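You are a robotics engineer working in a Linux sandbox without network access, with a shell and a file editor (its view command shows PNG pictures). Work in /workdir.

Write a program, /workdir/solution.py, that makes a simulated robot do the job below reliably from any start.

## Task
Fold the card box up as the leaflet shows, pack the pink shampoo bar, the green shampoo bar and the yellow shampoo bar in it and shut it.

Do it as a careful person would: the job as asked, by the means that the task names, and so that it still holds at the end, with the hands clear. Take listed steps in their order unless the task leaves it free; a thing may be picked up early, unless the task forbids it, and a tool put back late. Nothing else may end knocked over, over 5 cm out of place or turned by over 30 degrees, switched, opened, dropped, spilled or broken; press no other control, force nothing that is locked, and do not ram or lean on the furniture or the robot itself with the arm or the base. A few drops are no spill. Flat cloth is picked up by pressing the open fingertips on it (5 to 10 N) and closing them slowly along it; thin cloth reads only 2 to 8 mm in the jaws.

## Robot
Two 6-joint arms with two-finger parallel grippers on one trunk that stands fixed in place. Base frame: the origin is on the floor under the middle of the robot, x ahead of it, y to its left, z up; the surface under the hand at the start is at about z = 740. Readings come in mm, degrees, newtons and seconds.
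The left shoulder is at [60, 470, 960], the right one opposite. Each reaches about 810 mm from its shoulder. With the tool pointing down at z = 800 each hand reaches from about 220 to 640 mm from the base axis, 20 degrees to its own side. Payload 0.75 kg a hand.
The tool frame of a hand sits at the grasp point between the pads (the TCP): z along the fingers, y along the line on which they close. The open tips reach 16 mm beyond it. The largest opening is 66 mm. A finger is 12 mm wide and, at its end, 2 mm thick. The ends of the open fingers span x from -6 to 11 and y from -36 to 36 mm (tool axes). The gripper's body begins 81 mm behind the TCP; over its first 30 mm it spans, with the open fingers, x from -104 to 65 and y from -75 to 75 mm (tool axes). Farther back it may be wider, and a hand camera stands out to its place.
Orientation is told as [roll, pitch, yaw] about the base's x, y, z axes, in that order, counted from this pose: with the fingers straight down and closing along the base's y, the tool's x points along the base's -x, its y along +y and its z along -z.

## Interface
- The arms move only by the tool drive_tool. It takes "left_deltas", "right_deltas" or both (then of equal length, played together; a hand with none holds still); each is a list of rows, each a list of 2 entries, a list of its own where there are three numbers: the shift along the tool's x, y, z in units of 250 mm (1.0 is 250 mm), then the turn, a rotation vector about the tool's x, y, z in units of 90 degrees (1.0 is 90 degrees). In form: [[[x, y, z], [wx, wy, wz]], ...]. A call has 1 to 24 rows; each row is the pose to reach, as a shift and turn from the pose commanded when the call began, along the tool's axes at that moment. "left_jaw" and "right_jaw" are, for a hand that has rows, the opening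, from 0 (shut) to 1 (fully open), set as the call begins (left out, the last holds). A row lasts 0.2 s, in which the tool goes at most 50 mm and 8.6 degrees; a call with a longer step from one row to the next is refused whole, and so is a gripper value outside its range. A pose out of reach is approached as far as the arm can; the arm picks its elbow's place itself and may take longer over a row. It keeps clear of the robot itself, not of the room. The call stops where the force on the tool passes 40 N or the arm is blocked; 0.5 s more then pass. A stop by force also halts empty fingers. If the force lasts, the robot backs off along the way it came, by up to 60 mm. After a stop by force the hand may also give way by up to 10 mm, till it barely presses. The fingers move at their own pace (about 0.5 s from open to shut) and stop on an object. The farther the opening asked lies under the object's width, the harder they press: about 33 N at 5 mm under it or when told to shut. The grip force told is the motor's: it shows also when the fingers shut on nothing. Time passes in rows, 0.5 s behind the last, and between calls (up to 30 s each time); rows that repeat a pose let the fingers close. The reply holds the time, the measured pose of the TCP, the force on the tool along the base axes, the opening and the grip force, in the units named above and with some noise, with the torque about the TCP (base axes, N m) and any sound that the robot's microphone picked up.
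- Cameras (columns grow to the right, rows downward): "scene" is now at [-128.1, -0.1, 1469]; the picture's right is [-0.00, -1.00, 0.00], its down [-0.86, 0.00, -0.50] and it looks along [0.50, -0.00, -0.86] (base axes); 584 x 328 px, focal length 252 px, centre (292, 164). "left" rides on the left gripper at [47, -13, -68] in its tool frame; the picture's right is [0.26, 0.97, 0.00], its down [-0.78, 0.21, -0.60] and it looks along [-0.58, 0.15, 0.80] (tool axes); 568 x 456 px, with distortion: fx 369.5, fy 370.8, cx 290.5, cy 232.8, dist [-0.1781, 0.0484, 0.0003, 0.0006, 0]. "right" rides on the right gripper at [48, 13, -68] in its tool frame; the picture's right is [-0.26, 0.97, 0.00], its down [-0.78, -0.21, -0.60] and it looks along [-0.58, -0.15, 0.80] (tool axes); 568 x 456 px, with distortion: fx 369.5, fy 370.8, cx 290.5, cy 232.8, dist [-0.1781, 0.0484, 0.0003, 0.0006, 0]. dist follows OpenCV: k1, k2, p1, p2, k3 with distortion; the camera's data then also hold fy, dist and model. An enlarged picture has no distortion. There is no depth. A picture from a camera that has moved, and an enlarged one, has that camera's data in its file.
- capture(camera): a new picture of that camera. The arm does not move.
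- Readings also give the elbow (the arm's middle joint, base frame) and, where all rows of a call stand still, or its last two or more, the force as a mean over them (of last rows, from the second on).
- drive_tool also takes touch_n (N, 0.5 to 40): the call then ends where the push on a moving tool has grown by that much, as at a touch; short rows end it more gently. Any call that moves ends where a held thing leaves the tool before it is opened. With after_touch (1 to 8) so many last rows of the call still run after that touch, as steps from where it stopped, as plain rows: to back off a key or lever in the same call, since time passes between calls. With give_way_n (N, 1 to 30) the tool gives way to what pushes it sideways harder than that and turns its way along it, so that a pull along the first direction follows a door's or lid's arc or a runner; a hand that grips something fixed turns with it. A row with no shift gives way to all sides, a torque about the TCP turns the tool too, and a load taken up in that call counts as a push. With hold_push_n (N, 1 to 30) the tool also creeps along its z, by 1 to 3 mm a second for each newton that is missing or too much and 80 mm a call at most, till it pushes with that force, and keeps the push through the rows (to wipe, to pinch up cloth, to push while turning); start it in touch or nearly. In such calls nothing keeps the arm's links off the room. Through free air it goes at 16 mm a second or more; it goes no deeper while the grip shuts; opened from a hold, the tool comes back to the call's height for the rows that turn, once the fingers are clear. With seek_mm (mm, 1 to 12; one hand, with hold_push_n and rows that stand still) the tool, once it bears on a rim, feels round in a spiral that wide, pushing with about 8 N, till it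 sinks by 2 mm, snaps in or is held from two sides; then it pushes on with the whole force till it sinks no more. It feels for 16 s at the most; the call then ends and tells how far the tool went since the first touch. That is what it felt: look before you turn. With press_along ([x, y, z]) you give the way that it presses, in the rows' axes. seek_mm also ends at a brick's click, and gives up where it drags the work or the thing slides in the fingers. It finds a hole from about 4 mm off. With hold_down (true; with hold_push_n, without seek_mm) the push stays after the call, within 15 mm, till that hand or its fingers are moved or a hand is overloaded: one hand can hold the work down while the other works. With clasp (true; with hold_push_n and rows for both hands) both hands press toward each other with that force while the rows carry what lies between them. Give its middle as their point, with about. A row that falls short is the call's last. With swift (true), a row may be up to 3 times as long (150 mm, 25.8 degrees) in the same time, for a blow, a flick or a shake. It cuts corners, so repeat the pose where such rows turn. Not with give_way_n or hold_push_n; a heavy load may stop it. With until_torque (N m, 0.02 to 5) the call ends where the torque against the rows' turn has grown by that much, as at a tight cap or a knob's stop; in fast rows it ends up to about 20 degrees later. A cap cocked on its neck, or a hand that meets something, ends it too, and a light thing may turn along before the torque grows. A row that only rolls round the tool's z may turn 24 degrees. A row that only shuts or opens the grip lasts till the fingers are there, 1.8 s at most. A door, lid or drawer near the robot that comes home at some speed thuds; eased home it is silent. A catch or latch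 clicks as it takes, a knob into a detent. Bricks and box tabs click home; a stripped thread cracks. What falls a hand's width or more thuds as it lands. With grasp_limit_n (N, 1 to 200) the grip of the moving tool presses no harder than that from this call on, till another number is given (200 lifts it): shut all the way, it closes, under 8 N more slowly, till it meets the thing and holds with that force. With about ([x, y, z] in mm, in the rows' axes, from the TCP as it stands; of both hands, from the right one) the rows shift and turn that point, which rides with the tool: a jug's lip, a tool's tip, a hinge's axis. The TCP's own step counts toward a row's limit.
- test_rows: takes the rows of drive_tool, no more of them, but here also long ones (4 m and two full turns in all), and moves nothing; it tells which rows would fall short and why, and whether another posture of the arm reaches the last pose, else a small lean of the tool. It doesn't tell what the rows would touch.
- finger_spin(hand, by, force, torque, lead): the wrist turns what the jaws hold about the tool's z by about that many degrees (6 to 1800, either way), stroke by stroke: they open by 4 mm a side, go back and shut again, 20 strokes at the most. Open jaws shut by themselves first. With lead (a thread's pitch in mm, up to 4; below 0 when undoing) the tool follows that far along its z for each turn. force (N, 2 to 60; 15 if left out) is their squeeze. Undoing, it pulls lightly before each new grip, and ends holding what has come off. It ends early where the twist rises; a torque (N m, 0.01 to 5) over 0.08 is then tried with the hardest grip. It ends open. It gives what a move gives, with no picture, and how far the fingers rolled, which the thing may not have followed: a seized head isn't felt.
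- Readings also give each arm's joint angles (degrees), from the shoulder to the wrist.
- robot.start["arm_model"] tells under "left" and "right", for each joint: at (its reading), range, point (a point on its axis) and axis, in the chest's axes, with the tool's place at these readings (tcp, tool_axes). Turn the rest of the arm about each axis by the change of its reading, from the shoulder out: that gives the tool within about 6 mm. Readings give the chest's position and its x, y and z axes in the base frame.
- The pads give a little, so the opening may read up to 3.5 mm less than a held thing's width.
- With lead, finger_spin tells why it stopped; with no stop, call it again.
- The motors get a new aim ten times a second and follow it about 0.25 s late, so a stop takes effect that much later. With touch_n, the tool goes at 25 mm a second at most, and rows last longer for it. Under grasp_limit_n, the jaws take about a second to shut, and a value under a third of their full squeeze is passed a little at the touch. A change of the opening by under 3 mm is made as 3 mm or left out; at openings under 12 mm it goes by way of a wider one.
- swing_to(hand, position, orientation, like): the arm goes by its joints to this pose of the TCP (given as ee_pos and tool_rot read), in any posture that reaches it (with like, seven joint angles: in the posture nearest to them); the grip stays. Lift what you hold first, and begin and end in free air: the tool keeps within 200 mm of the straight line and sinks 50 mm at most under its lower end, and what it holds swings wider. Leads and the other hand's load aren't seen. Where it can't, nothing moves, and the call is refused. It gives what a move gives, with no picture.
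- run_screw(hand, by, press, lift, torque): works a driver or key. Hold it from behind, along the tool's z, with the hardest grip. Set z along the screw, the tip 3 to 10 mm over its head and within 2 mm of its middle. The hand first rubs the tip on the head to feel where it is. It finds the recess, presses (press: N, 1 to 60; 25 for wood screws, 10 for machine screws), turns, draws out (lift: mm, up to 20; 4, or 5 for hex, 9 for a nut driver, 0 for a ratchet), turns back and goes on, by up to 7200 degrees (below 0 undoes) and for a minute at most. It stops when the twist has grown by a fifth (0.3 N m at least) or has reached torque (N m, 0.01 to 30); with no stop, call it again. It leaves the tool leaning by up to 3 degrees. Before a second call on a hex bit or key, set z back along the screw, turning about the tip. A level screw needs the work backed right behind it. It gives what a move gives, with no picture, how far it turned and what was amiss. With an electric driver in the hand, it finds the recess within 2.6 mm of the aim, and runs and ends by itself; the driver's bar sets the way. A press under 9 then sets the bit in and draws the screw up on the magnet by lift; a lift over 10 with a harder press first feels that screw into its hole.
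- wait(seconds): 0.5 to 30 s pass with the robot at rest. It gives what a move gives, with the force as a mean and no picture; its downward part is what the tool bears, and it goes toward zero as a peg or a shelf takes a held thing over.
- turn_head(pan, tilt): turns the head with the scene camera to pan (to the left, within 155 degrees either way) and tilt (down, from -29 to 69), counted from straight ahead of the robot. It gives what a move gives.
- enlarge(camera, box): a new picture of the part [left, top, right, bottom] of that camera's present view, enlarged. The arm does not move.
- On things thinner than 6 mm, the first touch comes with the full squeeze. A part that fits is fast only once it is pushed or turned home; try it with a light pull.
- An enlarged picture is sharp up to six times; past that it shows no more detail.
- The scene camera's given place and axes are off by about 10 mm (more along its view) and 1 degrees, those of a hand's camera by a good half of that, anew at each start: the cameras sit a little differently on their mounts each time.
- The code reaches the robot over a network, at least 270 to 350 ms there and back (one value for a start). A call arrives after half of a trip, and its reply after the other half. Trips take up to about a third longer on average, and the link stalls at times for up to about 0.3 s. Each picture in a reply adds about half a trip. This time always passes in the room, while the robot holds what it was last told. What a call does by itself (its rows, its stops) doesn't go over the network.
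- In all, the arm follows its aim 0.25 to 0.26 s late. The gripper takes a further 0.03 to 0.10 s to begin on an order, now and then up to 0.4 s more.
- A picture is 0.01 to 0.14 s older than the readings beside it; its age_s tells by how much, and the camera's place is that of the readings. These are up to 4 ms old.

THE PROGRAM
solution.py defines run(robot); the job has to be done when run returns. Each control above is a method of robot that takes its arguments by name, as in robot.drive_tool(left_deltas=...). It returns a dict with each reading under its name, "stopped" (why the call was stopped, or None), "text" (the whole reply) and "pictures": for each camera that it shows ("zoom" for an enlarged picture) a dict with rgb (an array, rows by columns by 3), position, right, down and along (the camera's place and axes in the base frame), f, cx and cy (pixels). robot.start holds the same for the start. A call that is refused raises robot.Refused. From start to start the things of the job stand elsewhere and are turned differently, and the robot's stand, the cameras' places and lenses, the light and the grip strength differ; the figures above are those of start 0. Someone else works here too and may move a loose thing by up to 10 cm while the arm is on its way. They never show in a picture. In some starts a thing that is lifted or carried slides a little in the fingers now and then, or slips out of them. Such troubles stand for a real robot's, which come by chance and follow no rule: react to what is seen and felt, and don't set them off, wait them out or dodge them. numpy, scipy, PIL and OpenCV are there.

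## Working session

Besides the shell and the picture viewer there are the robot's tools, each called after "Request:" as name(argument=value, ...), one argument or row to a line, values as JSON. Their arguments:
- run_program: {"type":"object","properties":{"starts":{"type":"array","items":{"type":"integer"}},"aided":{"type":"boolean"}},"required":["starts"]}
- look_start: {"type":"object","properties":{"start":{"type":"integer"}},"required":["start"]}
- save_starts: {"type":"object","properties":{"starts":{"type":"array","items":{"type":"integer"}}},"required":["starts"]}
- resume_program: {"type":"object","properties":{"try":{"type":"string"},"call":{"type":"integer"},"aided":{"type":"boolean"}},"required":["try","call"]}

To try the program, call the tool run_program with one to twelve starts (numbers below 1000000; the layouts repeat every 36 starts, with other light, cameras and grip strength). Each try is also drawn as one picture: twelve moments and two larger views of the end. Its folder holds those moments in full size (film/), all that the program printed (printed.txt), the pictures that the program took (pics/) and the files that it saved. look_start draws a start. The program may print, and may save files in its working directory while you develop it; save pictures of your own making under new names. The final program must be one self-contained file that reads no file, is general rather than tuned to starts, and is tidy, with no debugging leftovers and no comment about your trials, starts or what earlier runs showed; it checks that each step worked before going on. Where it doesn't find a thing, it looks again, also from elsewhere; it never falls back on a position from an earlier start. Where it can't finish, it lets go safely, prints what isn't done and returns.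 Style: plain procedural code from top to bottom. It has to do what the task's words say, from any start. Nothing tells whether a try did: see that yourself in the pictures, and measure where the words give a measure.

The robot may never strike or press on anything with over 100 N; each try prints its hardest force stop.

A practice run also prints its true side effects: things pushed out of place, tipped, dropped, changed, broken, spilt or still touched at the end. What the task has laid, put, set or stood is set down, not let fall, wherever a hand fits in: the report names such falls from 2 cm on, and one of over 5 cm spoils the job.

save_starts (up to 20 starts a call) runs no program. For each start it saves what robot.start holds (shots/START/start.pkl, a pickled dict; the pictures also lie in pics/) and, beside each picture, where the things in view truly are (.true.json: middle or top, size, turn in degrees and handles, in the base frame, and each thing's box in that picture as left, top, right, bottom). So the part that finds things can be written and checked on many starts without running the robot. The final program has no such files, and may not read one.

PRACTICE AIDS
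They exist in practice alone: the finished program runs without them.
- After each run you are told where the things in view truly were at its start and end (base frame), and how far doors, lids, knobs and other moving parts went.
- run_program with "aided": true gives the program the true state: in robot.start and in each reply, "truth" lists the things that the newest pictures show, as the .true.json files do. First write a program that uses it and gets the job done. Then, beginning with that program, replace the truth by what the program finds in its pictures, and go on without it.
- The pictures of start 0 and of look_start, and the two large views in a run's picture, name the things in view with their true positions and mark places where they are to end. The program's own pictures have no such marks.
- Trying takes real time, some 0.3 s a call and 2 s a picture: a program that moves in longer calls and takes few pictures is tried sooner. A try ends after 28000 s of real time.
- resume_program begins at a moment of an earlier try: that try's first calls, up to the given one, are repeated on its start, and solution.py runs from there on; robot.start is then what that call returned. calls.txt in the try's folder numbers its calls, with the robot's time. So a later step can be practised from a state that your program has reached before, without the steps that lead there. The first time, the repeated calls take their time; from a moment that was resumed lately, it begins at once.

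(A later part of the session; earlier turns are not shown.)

```bash
cd /workdir; export OMP_NUM_THREADS=1 OPENBLAS_NUM_THREADS=1; for x in "085_start17 630 645" "085_start2 647 661" "085_start31 575 600" ; do set -- $x; echo "-- $x"; python3 mv.py $1 $2 $3 B L P b+ b- s+ s- box | grep -E "raise_back|pin_front" | cut -c1-140; done; grep "STEP 9" runs/08[45]*/dbg.txt | cut -c1-50 | tr '\n' ' '
```

```text
-- 085_start17 630 645
630 r raise_back_:1467 tip    2  263  17.3 err   2  -1 -0.5 w  1.9 f 30 B nan L -0 P 45 s+ 89 b+ nan s- 89 b- nan box 6 1 -1 t0
631 r raise_back_:1470 tip   -1  244  23.5 err  -1  -0  0.6 w  1.9 f 30 B nan L 0 P 103 s+ 89 b+ nan s- 89 b- nan box 6 2 -0 t0
632 r raise_back_:1471 tip   -2  252  25.2 err  -2  -1  2.0 w  1.9 f 30 B nan L 1 P 79 s+ 89 b+ nan s- 89 b- nan box 6 2 -0 t0
634 r raise_back_:1472 tip   -2  118 186.8 err  -2  -0  1.1 w  1.9 f 30 B nan L 12 P 57 s+ 89 b+ nan s- 89 b- nan box 6 2 -0 t1
635 r raise_back_:1473 tip   -2  213 129.7 err  -2  -1  1.6 w  1.9 f 31 B nan L 2 P 56 s+ 89 b+ nan s- 89 b- nan box 6 2 -0 t0
636 r raise_back_:1474 tip    1  214 129.3 err   1  -0  1.3 w 65.9 f  0 B nan L 0 P 56 s+ 89 b+ nan s- 89 b- nan box 6 3 -1 t0
637 r raise_back_:1475 tip   -1  214 175.2 err  -1  -0  0.8 w 65.9 f  0 B nan L 0 P 56 s+ 89 b+ nan s- 89 b- nan box 6 3 -1 t0
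639 r raise_back_:1477 tip   -0   16 179.2 err  -0  -3 -2.0 w 65.9 f  0 B nan L 44 P 57 s+ 89 b+ nan s- 89 b- nan box 3 -2 1 t0
640 r raise_back_:1478 tip   -2  256 161.6 err  -2  -1  0.6 w 65.9 f  0 B nan L 16 P 53 s+ 89 b+ 91 s- 89 b- 90 box 3 -1 1 t0
641 l unpin_front:1432 tip   -2 -148  93.2 err  -2  -0 -1.8 w  9.9 f  0 B nan L 16 P 53 s+ 89 b+ nan s- 89 b- nan box 4 -3 1 t0
642 l raise_back_:1480 tip  -12 -140 207.4 err   0  -3 -3.1 w  9.9 f  0 B 26 L 16 P 53 s+ nan b+ nan s- 89 b- nan box 4 -3 1 t0
643 l raise_back_:1480 tip   29 -534 271.3 err   2  -1 -2.7 w 65.9 f  0 B 26 L 16 P 53 s+ 89 b+ 91 s- 89 b- 90 box 4 -3 1 t0
-- 085_start2 647 661
-- 085_start31 575 600
578 l pin_front:1423   tip    0  -65 113.0 err   0  -0 -0.2 w  9.9 f  0 B -0 L nan P nan s+ 89 b+ 90 s- 89 b- 90 box -3 -0 0 t0
579 l pin_front:1424   tip    1  -66  55.0 err   1  -2 -3.2 w  9.9 f  0 B -0 L nan P nan s+ 89 b+ 90 s- 89 b- 90 box -3 -0 0 t0
580 l pin_front:1425   tip   -0  -66  52.5 err  -0  -1  1.3 w  8.3 f  0 B -0 L nan P nan s+ 89 b+ 90 s- 89 b- 90 box -3 2 -1 t0
581 r raise_back_:1465 tip    1  291  67.2 err   1   1 -3.8 w 33.9 f  0 B nan L 0 P 61 s+ 89 b+ nan s- 89 b- nan box -3 2 -1 t0
582 r raise_back_:1466 tip    1  261  18.5 err   1   1 -2.1 w 33.9 f  0 B nan L 0 P 61 s+ 89 b+ nan s- 89 b- nan box -3 2 -1 t0
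583 r raise_back_:1467 tip   -0  261  17.8 err  -0   0 -2.8 w  1.9 f 30 B nan L -0 P 60 s+ 89 b+ nan s- 89 b- nan box -3 2 -1 t0
584 r raise_back_:1470 tip   -1  247  22.2 err  -1   3 -0.6 w  1.9 f 30 B nan L 1 P 103 s+ 89 b+ nan s- 89 b- nan box -4 2 0 t0
585 r raise_back_:1471 tip   -1  255  23.7 err  -0   2  0.6 w  1.9 f 30 B nan L 1 P 79 s+ 89 b+ nan s- 89 b- nan box -4 3 0 t0
587 r raise_back_:1472 tip   -1  121 186.2 err  -1   2  0.5 w  1.9 f 30 B nan L 12 P 57 s+ 89 b+ nan s- 89 b- nan box -4 3 0 t1
588 r raise_back_:1473 tip   -1  216 128.1 err  -1   2  0.0 w  1.9 f 30 B nan L 2 P 56 s+ 89 b+ nan s- 89 b- nan box -4 3 -1 t0
589 r raise_back_:1474 tip   -1  216 128.6 err  -0   1  0.5 w 65.9 f  0 B nan L 0 P 56 s+ 89 b+ nan s- 89 b- nan box -4 3 -1 t0
590 r raise_back_:1475 tip    0  216 176.2 err   1   0  2.6 w 65.9 f  0 B nan L 0 P 56 s+ 89 b+ nan s- 89 b- nan box -4 3 -1 t0
592 r raise_back_:1477 tip    1   18 181.3 err   1  -0  0.2 w 65.9 f  1 B nan L 13 P 56 s+ 89 b+ nan s- 89 b- nan box -4 2 0 t1
593 r raise_back_:1478 tip   -3  260 162.3 err  -3   3  1.4 w 65.9 f  0 B nan L -1 P 54 s+ 89 b+ 90 s- 89 b- 90 box -4 2 0 t0
594 l unpin_front:1432 tip    1 -149  93.7 err   1  -1 -1.3 w  9.9 f  0 B nan L -1 P 54 s+ 89 b+ nan s- 89 b- nan box -4 -2 1 t0
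595 l raise_back_:1480 tip  -11 -140 205.8 err   1  -3 -3.3 w  9.9 f  0 B 38 L -1 P 54 s+ nan b+ nan s- 89 b- nan box -4 -2 1 t0
596 l raise_back_:1480 tip   29 -528 275.0 err   1  -0  1.0 w 65.9 f  0 B 38 L -1 P 54 s+ 89 b+ 90 s- 89 b- 90 box -4 -2 1 t0
runs/084_start1/dbg.txt:614 1419s ==== STEP 9 rais runs/084_start15/dbg.txt:645 1449s ==== STEP 9 rai runs/084_start17/dbg.txt:638 1478s ==== STEP 9 rai runs/084_start28/dbg.txt:637 1456s ==== STEP 9 rai runs/084_start31/dbg.txt:578 1345s ==== STEP 9 rai runs/084_start33/dbg.txt:585 1325s ==== STEP 9 rai runs/084_start7/dbg.txt:594 1354s ==== STEP 9 rais runs/084_start8/dbg.txt:538 1234s ==== STEP 9 rais runs/085_start10/dbg.txt:609 1440s ==== STEP 9 rai runs/085_start11/dbg.txt:732 1660s ==== STEP 9 rai runs/085_start17/dbg.txt:612 1409s ==== STEP 9 rai runs/085_start2/dbg.txt:629 1435s ==== STEP 9 rais runs/085_start2/dbg.txt:669 1536s ==== STEP 9 rais runs/085_start2/dbg.txt:688 1573s ==== STEP 9 rais runs/085_start28/dbg.txt:653 1518s ==== STEP 9 rai runs/085_start3/dbg.txt:642 1492s ==== STEP 9 rais runs/085_start31/dbg.txt:565 1340s ==== STEP 9 rai runs/085_start4/dbg.txt:609 1441s ==== STEP 9 rais runs/085_start5/dbg.txt:572 1360s ==== STEP 9 rais runs/085_start5/dbg.txt:612 1462s ==== STEP 9 rais runs/085_start5/dbg.txt:631 1501s ==== STEP 9 rais runs/085_start5/dbg.txt:650 1538s ==== STEP 9 rais runs/085_start6/dbg.txt:584 1371s ==== STEP 9 rais runs/085_start8/dbg.txt:597 1381s ==== STEP 9 rais runs/085_start9/dbg.txt:617 1456s ==== STEP 9 rais 
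```

```bash
cd /workdir; ls; ls runs | tail -30; wc -l src/*.py; cat src/5_front.py
```

```text
b1.py
b2.py
b3.py
b4.py
bak
build.py
cal.pkl
dbg.py
dev
e1.py
ed.py
geo.py
h1.py
lay.py
m.png
mock.py
mont.py
mv.py
p1.py
pics
res.py
runs
shots
solution.py
src
st.py
start0
t.py
t10.py
t11.py
t12.py
t13.py
t14.py
t15.py
t16.py
t17.py
t18.py
t2.py
t3.py
t4.py
t5.py
t6.py
t7.py
t8.py
t9.py
top.py
v1.py
v2.py
v3.py
vt.py
079_start8
080_start8
081_start19
081_start6
081_start8
082_start8
083_start0
083_start12
083_start15
083_start22
084_start1
084_start15
084_start17
084_start28
084_start31
084_start33
084_start7
084_start8
085_start10
085_start11
085_start17
085_start2
085_start28
085_start3
085_start31
085_start4
085_start5
085_start6
085_start8
085_start9
  312 src/1_arm.py
  342 src/2_sight.py
  241 src/3_look.py
  362 src/4_fold.py
  226 src/5_front.py
  227 src/6_pack.py
  122 src/7_run.py
   94 src/dev.py
   13 src/x1.py
 1939 total


# ---------------------------------------------------------------- the front wall and its roll-over

ROLLED = dict(front=89, top=82, inner=97)


def hook_angle():
    return box.angle['top'] + box.angle['inner']


def scoop(crease, angle, radius, tilt, opening, push):
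    """The outer fingertip under a panel at this angle, pushing it on."""
    return (*outer_tip(crease, *HINGE + turned(angle, radius, -CARD / 2), tilt, opening),
            force(crease, *turned(angle, 0, push)))


def bend_hook():
    """Bend the inner wall up against the front wall, so that it will fold inward later."""
    def left_crease():
        return crease_at('left', 25, -118, (0, -1), (1, 0))

    poses = [('left', outer_tip(left_crease(), x, z, -42, 26)) for x, z in ((60, 4), (-10, 45))]
    bring((372, -215), stroke_poses(0, -120, (0, -1), 45, 30) + poses, [WHOLE, (-30, 70, -190, -150, 0),
                                                                   (-50, 100, -240, -150, 12)])
    for _ in range(7):
        if hook_angle() > 8.5:
            break
        expect(sweep('top', -2, 50))
        stroke(crease_at('right', 0, -120, (0, -1)), 45, hook_angle(), 30, 0)
        look_at_crease(0, -120, (0, -1))
    else:
        raise Trouble('the inner wall does not lift')
    if hook_angle() < 55:
        lean_on('right', (-15, -94), (0, -1), 38, 15)
        seen_from_hand('left', (25, -120, 10), tilted(left_crease(), -42))
        crease = left_crease()
        expect(sweep('top', 0, 96))
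        travel('left', outer_tip(crease, 60, 70, -42, 26), jaw=26, grasp_limit_n=200)
        drive('left', [outer_tip(crease, x, 4, -42, 26) for x in (60, 36)])
        drive('left', [scoop(crease, angle, 36, -42, 26, 6) for angle in np.linspace(12, 128, 13)], hold=16)
        drive('left', [outer_tip(crease, x, z, -42, 26) for x, z in ((-10, 45), (20, 55), (60, 70))])
        park('left')
        rise('right', 70)
        look_at_crease(0, -120, (0, -1))
    if hook_angle() < 55:
        raise Trouble('the inner wall does not stay bent')


def hook_pinch(crease, wall, hook, radius=24):
    """The pose that pinches the bent inner wall, which points this way, with the front wall at an angle."""
    return inner_tip(crease, *HINGE + turned(wall, 45.1) + turned(hook, radius), hook - 90, 0)


def stand_front_wall(crease):
    """Get a fingertip under the front wall and push it upright.  Returns the push that this takes."""
    wall, hook = box.angle['front'], hook_angle()
    if wall < 11:
        travel('left', hook_pinch(crease, wall, wall + hook, 85), jaw=34, grasp_limit_n=200)
        go('left', hook_pinch(crease, wall, wall + hook))
        grip('left', 0, 4)
        drive('left', [hook_pinch(crease, a, hook + 30 * a / 45) for a in np.linspace(0, 45, 8)[1:]],
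              push=4 * UP, hold=15)
        go('left', hook_pinch(crease, 20, hook + 15))
        grip('left', OPEN)
        wall = 13
    else:
        travel('left', outer_tip(crease, 62, 90, -20, OPEN), jaw=OPEN, grasp_limit_n=200)
    x, z = np.maximum(HINGE + turned(wall - 12, 36), 5)
    drive('left', [outer_tip(crease, 62, z + 20, -20, OPEN), outer_tip(crease, 54, z, -38, OPEN),
                   outer_tip(crease, x, z, -38, OPEN)])
    drive('left', [scoop(crease, a, 33, -38, OPEN, 6) for a in np.linspace(wall + 5, 90, 10)], hold=1)
    push = 6
    for _ in range(3):
        short = tip_place(crease, 1)[0] - CARD / 2
        if short < 1:
            break
        push = min(14, push + max(1.5, .8 * short))
        go('left', outer_tip(crease, 1.5, 34.5, -38, OPEN), push=force(crease, -push, 0), still=True, hold=1)
    return push


def roll_over(crease, push):
    """With the outer tip against the upright wall, fold the inner wall down with the inner tip and
    squeeze the two together, rocking the hand until the tabs are in their slots."""
    go('left', outer_tip(crease, 1.5, 34, -50, OPEN), push=force(crease, -push, 0))
    go('left', outer_tip(crease, 1.5, 34, -50, 48), push=force(crease, -push, 0), jaw=48, hold=1)
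    for bend, z, inward, down in ((80, 32, .8 * push, 2), (95, 31, .6 * push, 4), (110, 29, 3, 7)):
        flat = 6.8 * (bend > 90)
        gap = vec(1.5, z) - (-flat, 46.6) - turned(90 + bend, 37 - flat, -CARD / 2)
        opening = np.hypot(*gap)
        go('left', outer_tip(crease, 1.5, z, heading(gap), opening), push=force(crease, -inward, -down),
           jaw=opening, hold=1, turn=4)
    go('left', outer_tip(crease, 1.5, 26, -2, opening), push=force(crease, -2, -12), hold=1, turn=4)
    closing = ((24, 0, 35), (21, 2, 31), (18, 3, 27), (16, 4, 23), (14, 5, 20))
    drive('left', [outer_tip(crease, 1.5, *step) for step in closing], jaw=0, grasp_limit_n=7, push=-12 * UP, hold=4)
    z = tip_place(crease, 1)[1]
    go('left', outer_tip(crease, 1.5, z, 5, 18), jaw=0, grasp_limit_n=200, push=-6 * UP, hold=3)
    for _ in range(4):
        opening = max(10, width('left') - 5)
        go('left', outer_tip(crease, 1.5, z, -9, opening), turn=3, hold=1)
        go('left', outer_tip(crease, 1.5, z, 6, opening), turn=3, hold=1, push=-4 * UP)
        if width('left') < 11:
            break
    for x, opening in ((6, 22), (15, 50)):
        go('left', outer_tip(crease, x, 18, 6, opening), jaw=opening, hold=1)
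    go('left', outer_tip(crease, 15, 80, -10, 50))


def front_is_rolled():
    if rig.clicks >= 2:
        expect([ROLLED])
    look()
    return box.angle['front'] > 83 and hook_angle() > 165


def roll_front():
    """The right hand holds the base while the left one stands the front wall up and rolls it over."""
    def left_crease():
        return crease_at('left', 15, -71.5, (0, -1), (1, 0))

    if box.unsure and front_is_rolled():
        return
    poses = [('left', outer_tip(left_crease(), *step)) for step in ((1.5, 14, 6, 12), (54, 5, -38, OPEN))]
    poses.append(('right', inner_tip(crease_at('right', -15, 40, (0, -1)), 0, CARD, 30, 0)))
    bring((350, -95), poses, [(-102, 102, -128, 290, 0), (-102, 102, -140, 0, 12), (-15, 45, -138, 0, 0),
                              (-20, 50, -182, 0, 12)])
    lean_on('right', (-15, 40), (0, -1), 30, 16)
    seen_from_hand('left', (15, -100, 20), tilted(left_crease(), -20))
    crease = left_crease()
    expect([dict(front=wall, top=top, inner=inner) for wall in range(0, 85, 4)
            for top, inner in ((65, 3), (80, 10), (85, 35), (85, 65))] + [ROLLED])
    roll_over(crease, stand_front_wall(crease))
    park('left')
    rise('right', 90)
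    if not front_is_rolled():
        raise Trouble('the tabs are not in their slots')


# ---------------------------------------------------------------- wings, flap and back wall

def fold_wing(s):
    """With the lid still flat on the table, fold one of its wings square."""
    bring((390 + 20 * s, -115 + 25 * s), stroke_poses(92.3 * s, 196, (s, 0), 35.7, 36), [BUILT])
    fold_up(('wing', s), 92.3 * s, 196, (s, 0), 35.7, 87, 36, 4)


def lift_flap():
    """Lift the flap just enough to take it by its faces; it has to keep its spring."""
    bring((385, -110), stroke_poses(0, 249.6, (0, 1), 36.7, 30), [BUILT])
    fold_up('flap', 0, 249.6, (0, 1), 36.7, 37, 30, 0)


def front_crease():
    return crease_at('left', 0, -68, (0, -1), (1, 0))


def lid_crease():
    return crease_at('right', 0, 71.5, (0, 1))


def pin_front():
    """Hold the box down by the top of its front wall, with the left hand leaning out of the lid's way."""
    seen_from_hand('left', (0, -40, 30), tilted(front_crease(), -40))
    crease = front_crease()
    travel('left', outer_tip(crease, 0, 110, -46, 9), jaw=9, grasp_limit_n=200)
    go('left', outer_tip(crease, 0, 55, -46, 9), step=15)
    press('left', outer_tip(crease, 0, 48, -46, 9), 12)
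    if tip_place(crease, 1)[1] < 44:
        raise Trouble('the top of the front wall was missed')
    return crease


def unpin_front(crease):
    drive('left', [outer_tip(crease, 8, 56, -40, 0), outer_tip(crease, 80, 95, -40, 0)])


def flap_pinch(crease, back, flap, radius=22):
    """The pose that pinches the flap, which points this way, with back wall and lid raised together."""
    return inner_tip(crease, *HINGE + turned(back, 178) + turned(flap, radius), flap - 90, 0)


def behind_lid(crease, back, lid, push=2, radius=116, opening=OPEN, tilt=-42):
    """The outer fingertip on the outside of the lid, pushing it shut."""
    at = HINGE + turned(back, 45.1) + turned(back + lid, radius, -CARD / 2)
    return (*outer_tip(crease, *at, tilt, opening), force(crease, *turned(back + lid, 0, push)))


def astride_flap(crease):
    """A straight way in behind the half raised lid for the open fingers, one on either side of the flap."""
    p, R, _ = behind_lid(crease, 25, 0)
    return [(p - 95 * R[:, 2], R), (p, R)]


def raise_back_wall():
    """Bend the flap, lift the lid by it and push the back wall upright.  It springs half way back,
    which leaves the box open for packing."""
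    poses = [('right', flap_pinch(lid_crease(), 0, 40)), ('right', behind_lid(lid_crease(), 90, 80, 0, 80, 0, -46)[:2]),
             ('right', flap_pinch(lid_crease(), 70, 130)), ('left', outer_tip(front_crease(), 0, 48, -29, 9))]
    poses += [('left', bar_pose(u, lean)) for u, lean in zip(SLOTS, (14, 26, 32))]
    bring((max(330, job.near + 70), -60), poses, [BUILT, (-40, 40, -100, 0, 12)])
    back, flap = box.angle['back'], box.angle['back'] + box.angle['flap']
    if back > 28:
        return
    pin, crease = pin_front(), lid_crease()
    expect([dict(back=angle, lid=lid) for angle in range(0, 60, 3) for lid in (0, 6)])
    expect(sweep('flap', 30, 80))
    travel('right', flap_pinch(crease, back, flap, 80), jaw=34, grasp_limit_n=200)
    go('right', flap_pinch(crease, back, flap))
    grip('right', 0, 4)
    if width('right') < 1:
        raise Trouble('the flap was missed')
    drive('right', [flap_pinch(crease, back, a) for a in np.linspace(flap, back + 104, 8)[1:]], hold=8)
    go('right', flap_pinch(crease, back, back + 80))
    drive('right', [flap_pinch(crease, a, 60 + a) for a in np.linspace(back, 70, 9)], hold=10)
    drive('right', [flap_pinch(crease, 55, 112), flap_pinch(crease, 36, 93)])
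    grip('right', OPEN)
    rise('right', 45)
    way_in = astride_flap(crease)
    drive('right', way_in + [behind_lid(crease, a, 10) for a in range(30, 91, 10)] + [behind_lid(crease, 90, 15)], hold=10)
    drive('right', [behind_lid(crease, a, 5) for a in range(80, 29, -10)] + way_in[::-1])
    unpin_front(pin)
    park('left')
    look()
    if box.angle['back'] + box.angle['lid'] < 28:
        raise Trouble('the back wall did not rise')
```

```bash
cd /workdir; diff bak/src_084/5_front.py src/5_front.py; cat mv.py; cat dbg.py
```

```text
183c183
< def behind_lid(crease, back, lid, push=2, radius=108, opening=OPEN, tilt=-42):
---
> def behind_lid(crease, back, lid, push=2, radius=116, opening=OPEN, tilt=-42):
188a189,194
> def astride_flap(crease):
>     """A straight way in behind the half raised lid for the open fingers, one on either side of the flap."""
>     p, R, _ = behind_lid(crease, 25, 0)
>     return [(p - 95 * R[:, 2], R), (p, R)]
> 
> 
212,216c218,221
<     drive('right', [outer_tip(crease, *step, OPEN) for step in ((205, 150, -10), (195, 90, -42), (165, 60, -42))]
<           + [behind_lid(crease, 28, 0, 0)])
<     drive('right', [behind_lid(crease, a, 10) for a in range(30, 91, 10)] + [behind_lid(crease, 90, 15)], hold=10)
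<     drive('right', [behind_lid(crease, a, 5) for a in range(80, 29, -10)] + [outer_tip(crease, 200, 90, -42, OPEN)])
<     go('right', outer_tip(crease, 230, 190, -20, OPEN))
---
>     rise('right', 45)
>     way_in = astride_flap(crease)
>     drive('right', way_in + [behind_lid(crease, a, 10) for a in range(30, 91, 10)] + [behind_lid(crease, 90, 15)], hold=10)
>     drive('right', [behind_lid(crease, a, 5) for a in range(80, 29, -10)] + way_in[::-1])
"mv.py RUN n0 n1 [names]: moves with tip place in the true box frame"
from vt import *
SN={'front':'F','top':'T','inner':'I','back':'B','lid':'L','flap':'P'}
for s in (1,-1): SN.update({(k,s):v+'+-'[s<0] for k,v in (('side','s'),('wing','w'),('front ear','f'),('back ear','b'))})
L=pickle.load(open(glob.glob(f'runs/{sys.argv[1]}*')[0]+'/log.pkl','rb')); a,b=map(int,sys.argv[2:4]); want=sys.argv[4:]
for e in L:
    if e['kind']=='move' and a<=e['n']<=b:
        p,R=forward(e['hand'],e['read']+e['offset'])[:2]; B=rot(UP*e['est'][1]); tip=(p+TIP*R[:,2]-e['est'][0])@B; err=(p-e['aim'][0])@B
        s='%d %s %-16s tip %4.0f %4.0f %5.1f err %3.0f %3.0f %4.1f w %4.1f f %2.0f'%(e['n'],e['hand'][0],e['who'].split(':')[0][:11]+':'+e['who'].split(':')[-1],*tip,*err,e['w'],e['f'])
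        for n in NAMES[1:]:
            if SN[n] in want: s+=' %s %.0f'%(SN[n],e['now'].get(TN[n],np.nan))
        if 'box' in want and e['box']: s+=' box %.0f %.0f %.0f'%(*((vec(*e['box']['centre'])-e['est'][0])@B)[:2],wrap(e['box']['yaw']-e['est'][1]))+' t%d'%e['box']['tilt']
        if 'bar' in want and e['bars']:
            t=min(e['bars'],key=lambda t:np.linalg.norm(t['centre']-p)); s+=' bar-tip %s tilt %s'%((((t['centre']-p-TIP*R[:,2])@B).round()),t.get('tilt'))
        print(s)
"dbg.py RUN_start [from-step [to-step]]: compact log"
import sys,glob,re
for f in sorted(glob.glob(f'runs/{sys.argv[1]}*/dbg.txt')):
    lo,hi=(list(map(int,sys.argv[2:]))+[0,19][len(sys.argv)-2:]); k=-1; out=[]; print('#####',f[5:-8])
    for l in open(f):
        m=re.search(r'==== STEP (\d+)',l)
        if m: k=int(m[1])
        if not lo<=k<=hi: continue
        n=l[:3].strip(); t=l[10:].strip()
        if m: out.append('\n[%d@%s %s]'%(k,n,l[4:9].strip())); continue
        t=re.sub(r' at \d+,-?\d+,\d+(?= |$)','',t) if t.startswith('OBS') else t
        t=t.replace('OBS right','R').replace('OBS left','L').replace('OBS head','H').replace(' ok','').replace('stopped in ','').replace('; the commanded pose is now the measured one','').replace('the held thing left the tool','left').replace('> turn_ear ','').replace('the force on the tool passed its limit','force')
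        t=re.sub(r'\(the readings.*?(\)|$)','',t); t=re.sub(r' +',' ',t)
        out.append((n+':' if re.search(r'FAIL|CHEAT|STOP|TROUB|\?|REFUS',t) else '')+t+' |')
    print(*out)
```

```bash
cd /workdir; export OMP_NUM_THREADS=1 OPENBLAS_NUM_THREADS=1; sed -i "s|L=pickle.load(open(glob.glob(f'runs/{sys.argv\[1\]}\*')\[0\]|L=pickle.load(open(sorted(glob.glob(f'runs/{sys.argv[1]}*'),key=len)[0]|" mv.py; for r in "085_start17 625 645" "085_start31 578 598" "085_start2 640 662" "085_start5 585 605"; do echo == $r; python3 mv.py $r B L P b+ b- s+ s- w+ w- box; done
```

```text
== 085_start17 625 645
625 l pin_front:1423   tip   -1  -68 111.3 err  -1  -3 -1.9 w  9.9 f  0 B 0 L 0 P nan s+ 89 w+ nan b+ 91 s- 89 w- nan b- 90 box 7 1 -1 t0
626 l pin_front:1424   tip   -2  -67  54.9 err  -2  -3 -3.2 w  9.9 f  0 B 0 L 0 P nan s+ 89 w+ nan b+ 91 s- 89 w- nan b- 90 box 7 1 -1 t0
627 l pin_front:1425   tip   -4  -66  52.9 err  -3  -1  1.6 w  8.3 f  0 B -0 L 0 P nan s+ 89 w+ nan b+ 91 s- 89 w- nan b- 90 box 6 1 -1 t0
628 r raise_back_:1465 tip    1  303  61.8 err   1  -1  1.4 w 33.9 f  0 B nan L 0 P 49 s+ 89 w+ nan b+ nan s- 89 w- 93 b- 90 box 6 1 -1 t0
629 r raise_back_:1466 tip    3  264  16.6 err   3   0 -1.1 w 33.9 f  0 B nan L 0 P 49 s+ 89 w+ 96 b+ nan s- 89 w- 93 b- nan box 6 1 -1 t0
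630 r raise_back_:1467 tip    2  263  17.3 err   2  -1 -0.5 w  1.9 f 30 B nan L -0 P 45 s+ 89 w+ 96 b+ nan s- 89 w- 93 b- nan box 6 1 -1 t0
631 r raise_back_:1470 tip   -1  244  23.5 err  -1  -0  0.6 w  1.9 f 30 B nan L 0 P 103 s+ 89 w+ 96 b+ nan s- 89 w- 93 b- nan box 6 2 -0 t0
632 r raise_back_:1471 tip   -2  252  25.2 err  -2  -1  2.0 w  1.9 f 30 B nan L 1 P 79 s+ 89 w+ 96 b+ nan s- 89 w- 93 b- nan box 6 2 -0 t0
634 r raise_back_:1472 tip   -2  118 186.8 err  -2  -0  1.1 w  1.9 f 30 B nan L 12 P 57 s+ 89 w+ 96 b+ nan s- 89 w- 93 b- nan box 6 2 -0 t1
635 r raise_back_:1473 tip   -2  213 129.7 err  -2  -1  1.6 w  1.9 f 31 B nan L 2 P 56 s+ 89 w+ 96 b+ nan s- 89 w- 93 b- nan box 6 2 -0 t0
636 r raise_back_:1474 tip    1  214 129.3 err   1  -0  1.3 w 65.9 f  0 B nan L 0 P 56 s+ 89 w+ 96 b+ nan s- 89 w- 93 b- nan box 6 3 -1 t0
637 r raise_back_:1475 tip   -1  214 175.2 err  -1  -0  0.8 w 65.9 f  0 B nan L 0 P 56 s+ 89 w+ 96 b+ nan s- 89 w- 93 b- nan box 6 3 -1 t0
639 r raise_back_:1477 tip   -0   16 179.2 err  -0  -3 -2.0 w 65.9 f  0 B nan L 44 P 57 s+ 89 w+ 96 b+ nan s- 89 w- 93 b- nan box 3 -2 1 t0
640 r raise_back_:1478 tip   -2  256 161.6 err  -2  -1  0.6 w 65.9 f  0 B nan L 16 P 53 s+ 89 w+ nan b+ 91 s- 89 w- nan b- 90 box 3 -1 1 t0
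641 l unpin_front:1432 tip   -2 -148  93.2 err  -2  -0 -1.8 w  9.9 f  0 B nan L 16 P 53 s+ 89 w+ 96 b+ nan s- 89 w- 93 b- nan box 4 -3 1 t0
642 l raise_back_:1480 tip  -12 -140 207.4 err   0  -3 -3.1 w  9.9 f  0 B 26 L 16 P 53 s+ nan w+ 96 b+ nan s- 89 w- 93 b- nan box 4 -3 1 t0
643 l raise_back_:1480 tip   29 -534 271.3 err   2  -1 -2.7 w 65.9 f  0 B 26 L 16 P 53 s+ 89 w+ 96 b+ 91 s- 89 w- 93 b- 90 box 4 -3 1 t0
644 r look:888         tip   27  406 275.3 err   0  -2  1.3 w 65.9 f  0 B 26 L 16 P 53 s+ nan w+ 96 b+ 91 s- nan w- 93 b- 90 box 4 -3 1 t0
== 085_start31 578 598
578 l pin_front:1423   tip    0  -65 113.0 err   0  -0 -0.2 w  9.9 f  0 B -0 L nan P nan s+ 89 w+ nan b+ 90 s- 89 w- nan b- 90 box -3 -0 0 t0
579 l pin_front:1424   tip    1  -66  55.0 err   1  -2 -3.2 w  9.9 f  0 B -0 L nan P nan s+ 89 w+ nan b+ 90 s- 89 w- nan b- 90 box -3 -0 0 t0
580 l pin_front:1425   tip   -0  -66  52.5 err  -0  -1  1.3 w  8.3 f  0 B -0 L nan P nan s+ 89 w+ nan b+ 90 s- 89 w- nan b- 90 box -3 2 -1 t0
581 r raise_back_:1465 tip    1  291  67.2 err   1   1 -3.8 w 33.9 f  0 B nan L 0 P 61 s+ 89 w+ 94 b+ nan s- 89 w- 95 b- nan box -3 2 -1 t0
582 r raise_back_:1466 tip    1  261  18.5 err   1   1 -2.1 w 33.9 f  0 B nan L 0 P 61 s+ 89 w+ 94 b+ nan s- 89 w- 95 b- nan box -3 2 -1 t0
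583 r raise_back_:1467 tip   -0  261  17.8 err  -0   0 -2.8 w  1.9 f 30 B nan L -0 P 60 s+ 89 w+ 94 b+ nan s- 89 w- 95 b- nan box -3 2 -1 t0
584 r raise_back_:1470 tip   -1  247  22.2 err  -1   3 -0.6 w  1.9 f 30 B nan L 1 P 103 s+ 89 w+ 94 b+ nan s- 89 w- 95 b- nan box -4 2 0 t0
585 r raise_back_:1471 tip   -1  255  23.7 err  -0   2  0.6 w  1.9 f 30 B nan L 1 P 79 s+ 89 w+ 94 b+ nan s- 89 w- 95 b- nan box -4 3 0 t0
587 r raise_back_:1472 tip   -1  121 186.2 err  -1   2  0.5 w  1.9 f 30 B nan L 12 P 57 s+ 89 w+ 94 b+ nan s- 89 w- 95 b- nan box -4 3 0 t1
588 r raise_back_:1473 tip   -1  216 128.1 err  -1   2  0.0 w  1.9 f 30 B nan L 2 P 56 s+ 89 w+ 94 b+ nan s- 89 w- 95 b- nan box -4 3 -1 t0
589 r raise_back_:1474 tip   -1  216 128.6 err  -0   1  0.5 w 65.9 f  0 B nan L 0 P 56 s+ 89 w+ 94 b+ nan s- 89 w- 95 b- nan box -4 3 -1 t0
590 r raise_back_:1475 tip    0  216 176.2 err   1   0  2.6 w 65.9 f  0 B nan L 0 P 56 s+ 89 w+ 94 b+ nan s- 89 w- 95 b- nan box -4 3 -1 t0
592 r raise_back_:1477 tip    1   18 181.3 err   1  -0  0.2 w 65.9 f  1 B nan L 13 P 56 s+ 89 w+ 94 b+ nan s- 89 w- 95 b- nan box -4 2 0 t1
593 r raise_back_:1478 tip   -3  260 162.3 err  -3   3  1.4 w 65.9 f  0 B nan L -1 P 54 s+ 89 w+ nan b+ 90 s- 89 w- nan b- 90 box -4 2 0 t0
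594 l unpin_front:1432 tip    1 -149  93.7 err   1  -1 -1.3 w  9.9 f  0 B nan L -1 P 54 s+ 89 w+ 94 b+ nan s- 89 w- 95 b- nan box -4 -2 1 t0
595 l raise_back_:1480 tip  -11 -140 205.8 err   1  -3 -3.3 w  9.9 f  0 B 38 L -1 P 54 s+ nan w+ 94 b+ nan s- 89 w- 95 b- nan box -4 -2 1 t0
596 l raise_back_:1480 tip   29 -528 275.0 err   1  -0  1.0 w 65.9 f  0 B 38 L -1 P 54 s+ 89 w+ 94 b+ 90 s- 89 w- 95 b- 90 box -4 -2 1 t0
597 r look:888         tip   19  413 276.4 err  -0   1  2.4 w 65.9 f  0 B 38 L -1 P 54 s+ nan w+ 94 b+ 90 s- nan w- 95 b- 90 box -4 -2 1 t0
== 085_start2 640 662
640 l glance:865       tip  110 -104 147.0 err  -0   0 -1.8 w 65.6 f  0 B -0 L nan P nan s+ 90 w+ nan b+ 90 s- 89 w- nan b- 90 box 2 -4 0 t0
642 l pin_front:1423   tip   -2  -65 113.6 err  -2   0  0.3 w  9.2 f  0 B -0 L nan P nan s+ 90 w+ nan b+ 90 s- 89 w- nan b- 90 box 2 -7 1 t0
643 l pin_front:1424   tip   -1  -66  56.6 err  -1  -1 -1.5 w  9.2 f  0 B -0 L nan P nan s+ 90 w+ nan b+ 90 s- 89 w- nan b- 90 box 2 -7 1 t0
644 l pin_front:1425   tip   -2  -66  52.1 err  -2  -1  0.8 w  7.5 f  0 B -0 L nan P nan s+ 90 w+ nan b+ 90 s- 89 w- nan b- 90 box 2 -7 1 t0
645 r raise_back_:1465 tip    1  288  71.1 err   1   2 -1.4 w 34.0 f  0 B nan L 0 P 65 s+ 90 w+ 94 b+ nan s- 89 w- 93 b- nan box 2 -7 1 t0
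646 r raise_back_:1466 tip    2  263  20.1 err   2   3 -0.9 w 34.0 f  0 B nan L -0 P 65 s+ 90 w+ 94 b+ nan s- 89 w- 93 b- nan box 2 -7 1 t0
647 r raise_back_:1467 tip    1  258  21.3 err   1  -1  0.3 w  2.0 f 27 B nan L -0 P 60 s+ 90 w+ 94 b+ nan s- 89 w- 93 b- nan box 2 -7 1 t0
648 r raise_back_:1470 tip   -0  243  23.9 err  -0  -2  1.1 w  2.0 f 27 B nan L -0 P 103 s+ 90 w+ 94 b+ nan s- 89 w- 93 b- nan box 1 -6 1 t0
649 r raise_back_:1471 tip   -1  252  25.6 err  -0  -1  2.5 w  2.0 f 27 B nan L 0 P 79 s+ 90 w+ 94 b+ nan s- 89 w- 93 b- nan box 1 -6 1 t0
651 r raise_back_:1472 tip   -2  122 186.3 err  -2   3  0.7 w  2.0 f 27 B nan L 12 P 60 s+ 90 w+ 94 b+ nan s- 89 w- 93 b- nan box 1 -5 1 t1
652 r raise_back_:1473 tip   -0  215 130.3 err  -0   1  2.2 w  2.0 f 27 B nan L 2 P 58 s+ 90 w+ 94 b+ nan s- 89 w- 93 b- nan box 2 -5 1 t1
653 r raise_back_:1474 tip   -0  216 130.2 err  -0   2  2.1 w 66.0 f  0 B nan L 0 P 58 s+ 90 w+ 94 b+ nan s- 89 w- 93 b- nan box 2 -5 1 t1
654 r raise_back_:1475 tip   -1  218 177.7 err  -1   1  2.5 w 66.0 f  0 B nan L -0 P 58 s+ 90 w+ nan b+ nan s- 89 w- 93 b- 90 box 2 -5 1 t1
656 r raise_back_:1477 tip   -2   18 183.1 err  -2  -0  1.9 w 66.0 f  0 B nan L 65 P 74 s+ 90 w+ 94 b+ nan s- 89 w- 93 b- nan box -1 -9 2 t0
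657 r raise_back_:1478 tip   -2  259 162.6 err  -2   2  1.8 w 66.0 f  0 B nan L 27 P 65 s+ 90 w+ nan b+ 90 s- 89 w- nan b- 90 box -1 -9 2 t0
658 l unpin_front:1432 tip   -1 -147  94.4 err  -1   1 -0.6 w  9.2 f  0 B nan L 27 P 65 s+ nan w+ 94 b+ nan s- 89 w- 93 b- nan box -0 -15 2 t0
659 l raise_back_:1480 tip  -13 -137 208.6 err  -0  -0 -1.1 w  9.2 f  0 B 11 L 27 P 65 s+ nan w+ 94 b+ nan s- nan w- 93 b- nan box -0 -15 2 t0
660 l raise_back_:1480 tip   28 -531 273.7 err   1   1 -0.3 w 66.0 f  0 B 11 L 27 P 65 s+ 90 w+ 94 b+ 90 s- 89 w- 93 b- 90 box -0 -15 2 t0
661 r look:888         tip   16  410 276.2 err   0   2  2.2 w 66.0 f  0 B 11 L 27 P 65 s+ nan w+ 94 b+ 90 s- nan w- 93 b- nan box -0 -15 2 t0
== 085_start5 585 605
585 l pin_front:1423   tip   -0  -65 112.2 err  -0   0 -1.0 w  9.1 f  0 B -0 L nan P nan s+ 89 w+ nan b+ 91 s- 89 w- nan b- 90 box -4 -0 0 t0
586 l pin_front:1424   tip    0  -65  57.8 err   1  -0 -0.5 w  9.1 f  0 B -0 L nan P nan s+ 89 w+ nan b+ 91 s- 89 w- nan b- 90 box -4 -0 0 t0
587 l pin_front:1425   tip    0  -65  52.2 err   0  -0  0.9 w  7.7 f  0 B -0 L nan P nan s+ 89 w+ nan b+ 91 s- 89 w- nan b- 90 box -4 -0 0 t0
588 r raise_back_:1465 tip    1  301  60.7 err   1  -1 -1.3 w 33.8 f  0 B nan L 0 P 51 s+ 89 w+ nan b+ nan s- 89 w- 94 b- nan box -4 -0 0 t0
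589 r raise_back_:1466 tip    2  264  17.7 err   2  -0 -0.4 w 33.8 f  0 B nan L 0 P 51 s+ 89 w+ 97 b+ nan s- 89 w- 94 b- nan box -4 -0 0 t0
590 r raise_back_:1467 tip    1  263  18.0 err   1  -1 -0.1 w  1.9 f 33 B nan L -0 P 48 s+ 89 w+ 97 b+ nan s- 89 w- 94 b- nan box -4 -0 0 t0
591 r raise_back_:1470 tip   -1  244  23.4 err  -1  -1  0.5 w  1.9 f 34 B nan L 0 P 103 s+ 89 w+ 97 b+ nan s- 89 w- 94 b- nan box -4 1 0 t0
592 r raise_back_:1471 tip   -1  252  24.2 err  -1  -1  1.1 w  1.9 f 33 B nan L 0 P 80 s+ 89 w+ 97 b+ nan s- 89 w- 94 b- nan box -4 1 0 t0
594 r raise_back_:1472 tip   -3  119 186.8 err  -3   1  1.2 w  1.9 f 34 B nan L 12 P 58 s+ 89 w+ 97 b+ nan s- 89 w- 94 b- nan box -4 1 0 t0
595 r raise_back_:1473 tip   -2  214 129.3 err  -2  -0  1.2 w  1.9 f 33 B nan L 2 P 56 s+ 89 w+ 97 b+ nan s- 89 w- 94 b- nan box -4 1 0 t0
596 r raise_back_:1474 tip   -1  214 129.2 err  -1  -0  1.1 w 66.0 f  0 B nan L 0 P 56 s+ 89 w+ 97 b+ nan s- 89 w- 94 b- nan box -4 1 0 t0
597 r raise_back_:1475 tip   -2  213 176.0 err  -1  -1  1.7 w 66.0 f  0 B nan L 0 P 56 s+ 89 w+ nan b+ nan s- 89 w- 94 b- nan box -4 1 0 t0
599 r raise_back_:1477 tip   -3   15 183.7 err  -3  -3  2.5 w 66.0 f  0 B nan L 66 P 64 s+ 89 w+ 97 b+ nan s- 89 w- 94 b- nan box -8 -2 1 t0
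600 r raise_back_:1478 tip   -1  256 162.2 err  -1  -1  1.2 w 66.0 f  0 B nan L 29 P 58 s+ 89 w+ nan b+ nan s- 89 w- nan b- 90 box -8 -2 1 t0
601 l unpin_front:1432 tip    0 -148  95.2 err   0   0  0.2 w  9.1 f  0 B nan L 29 P 58 s+ nan w+ 97 b+ nan s- 89 w- 94 b- nan box -8 -8 2 t0
602 l raise_back_:1480 tip  -10 -138 209.8 err   2  -2 -0.2 w  9.1 f  0 B 12 L 29 P 58 s+ nan w+ 97 b+ nan s- nan w- 94 b- nan box -8 -8 2 t0
603 l raise_back_:1480 tip   20 -532 273.7 err   2   1 -0.3 w 65.5 f  0 B 12 L 29 P 58 s+ 89 w+ 97 b+ 91 s- 89 w- 94 b- 90 box -8 -8 2 t0
604 r look:888         tip   28  407 275.9 err  -1  -1  1.9 w 66.0 f  0 B 12 L 29 P 58 s+ nan w+ 97 b+ 91 s- nan w- 94 b- nan box -8 -8 2 t0
```

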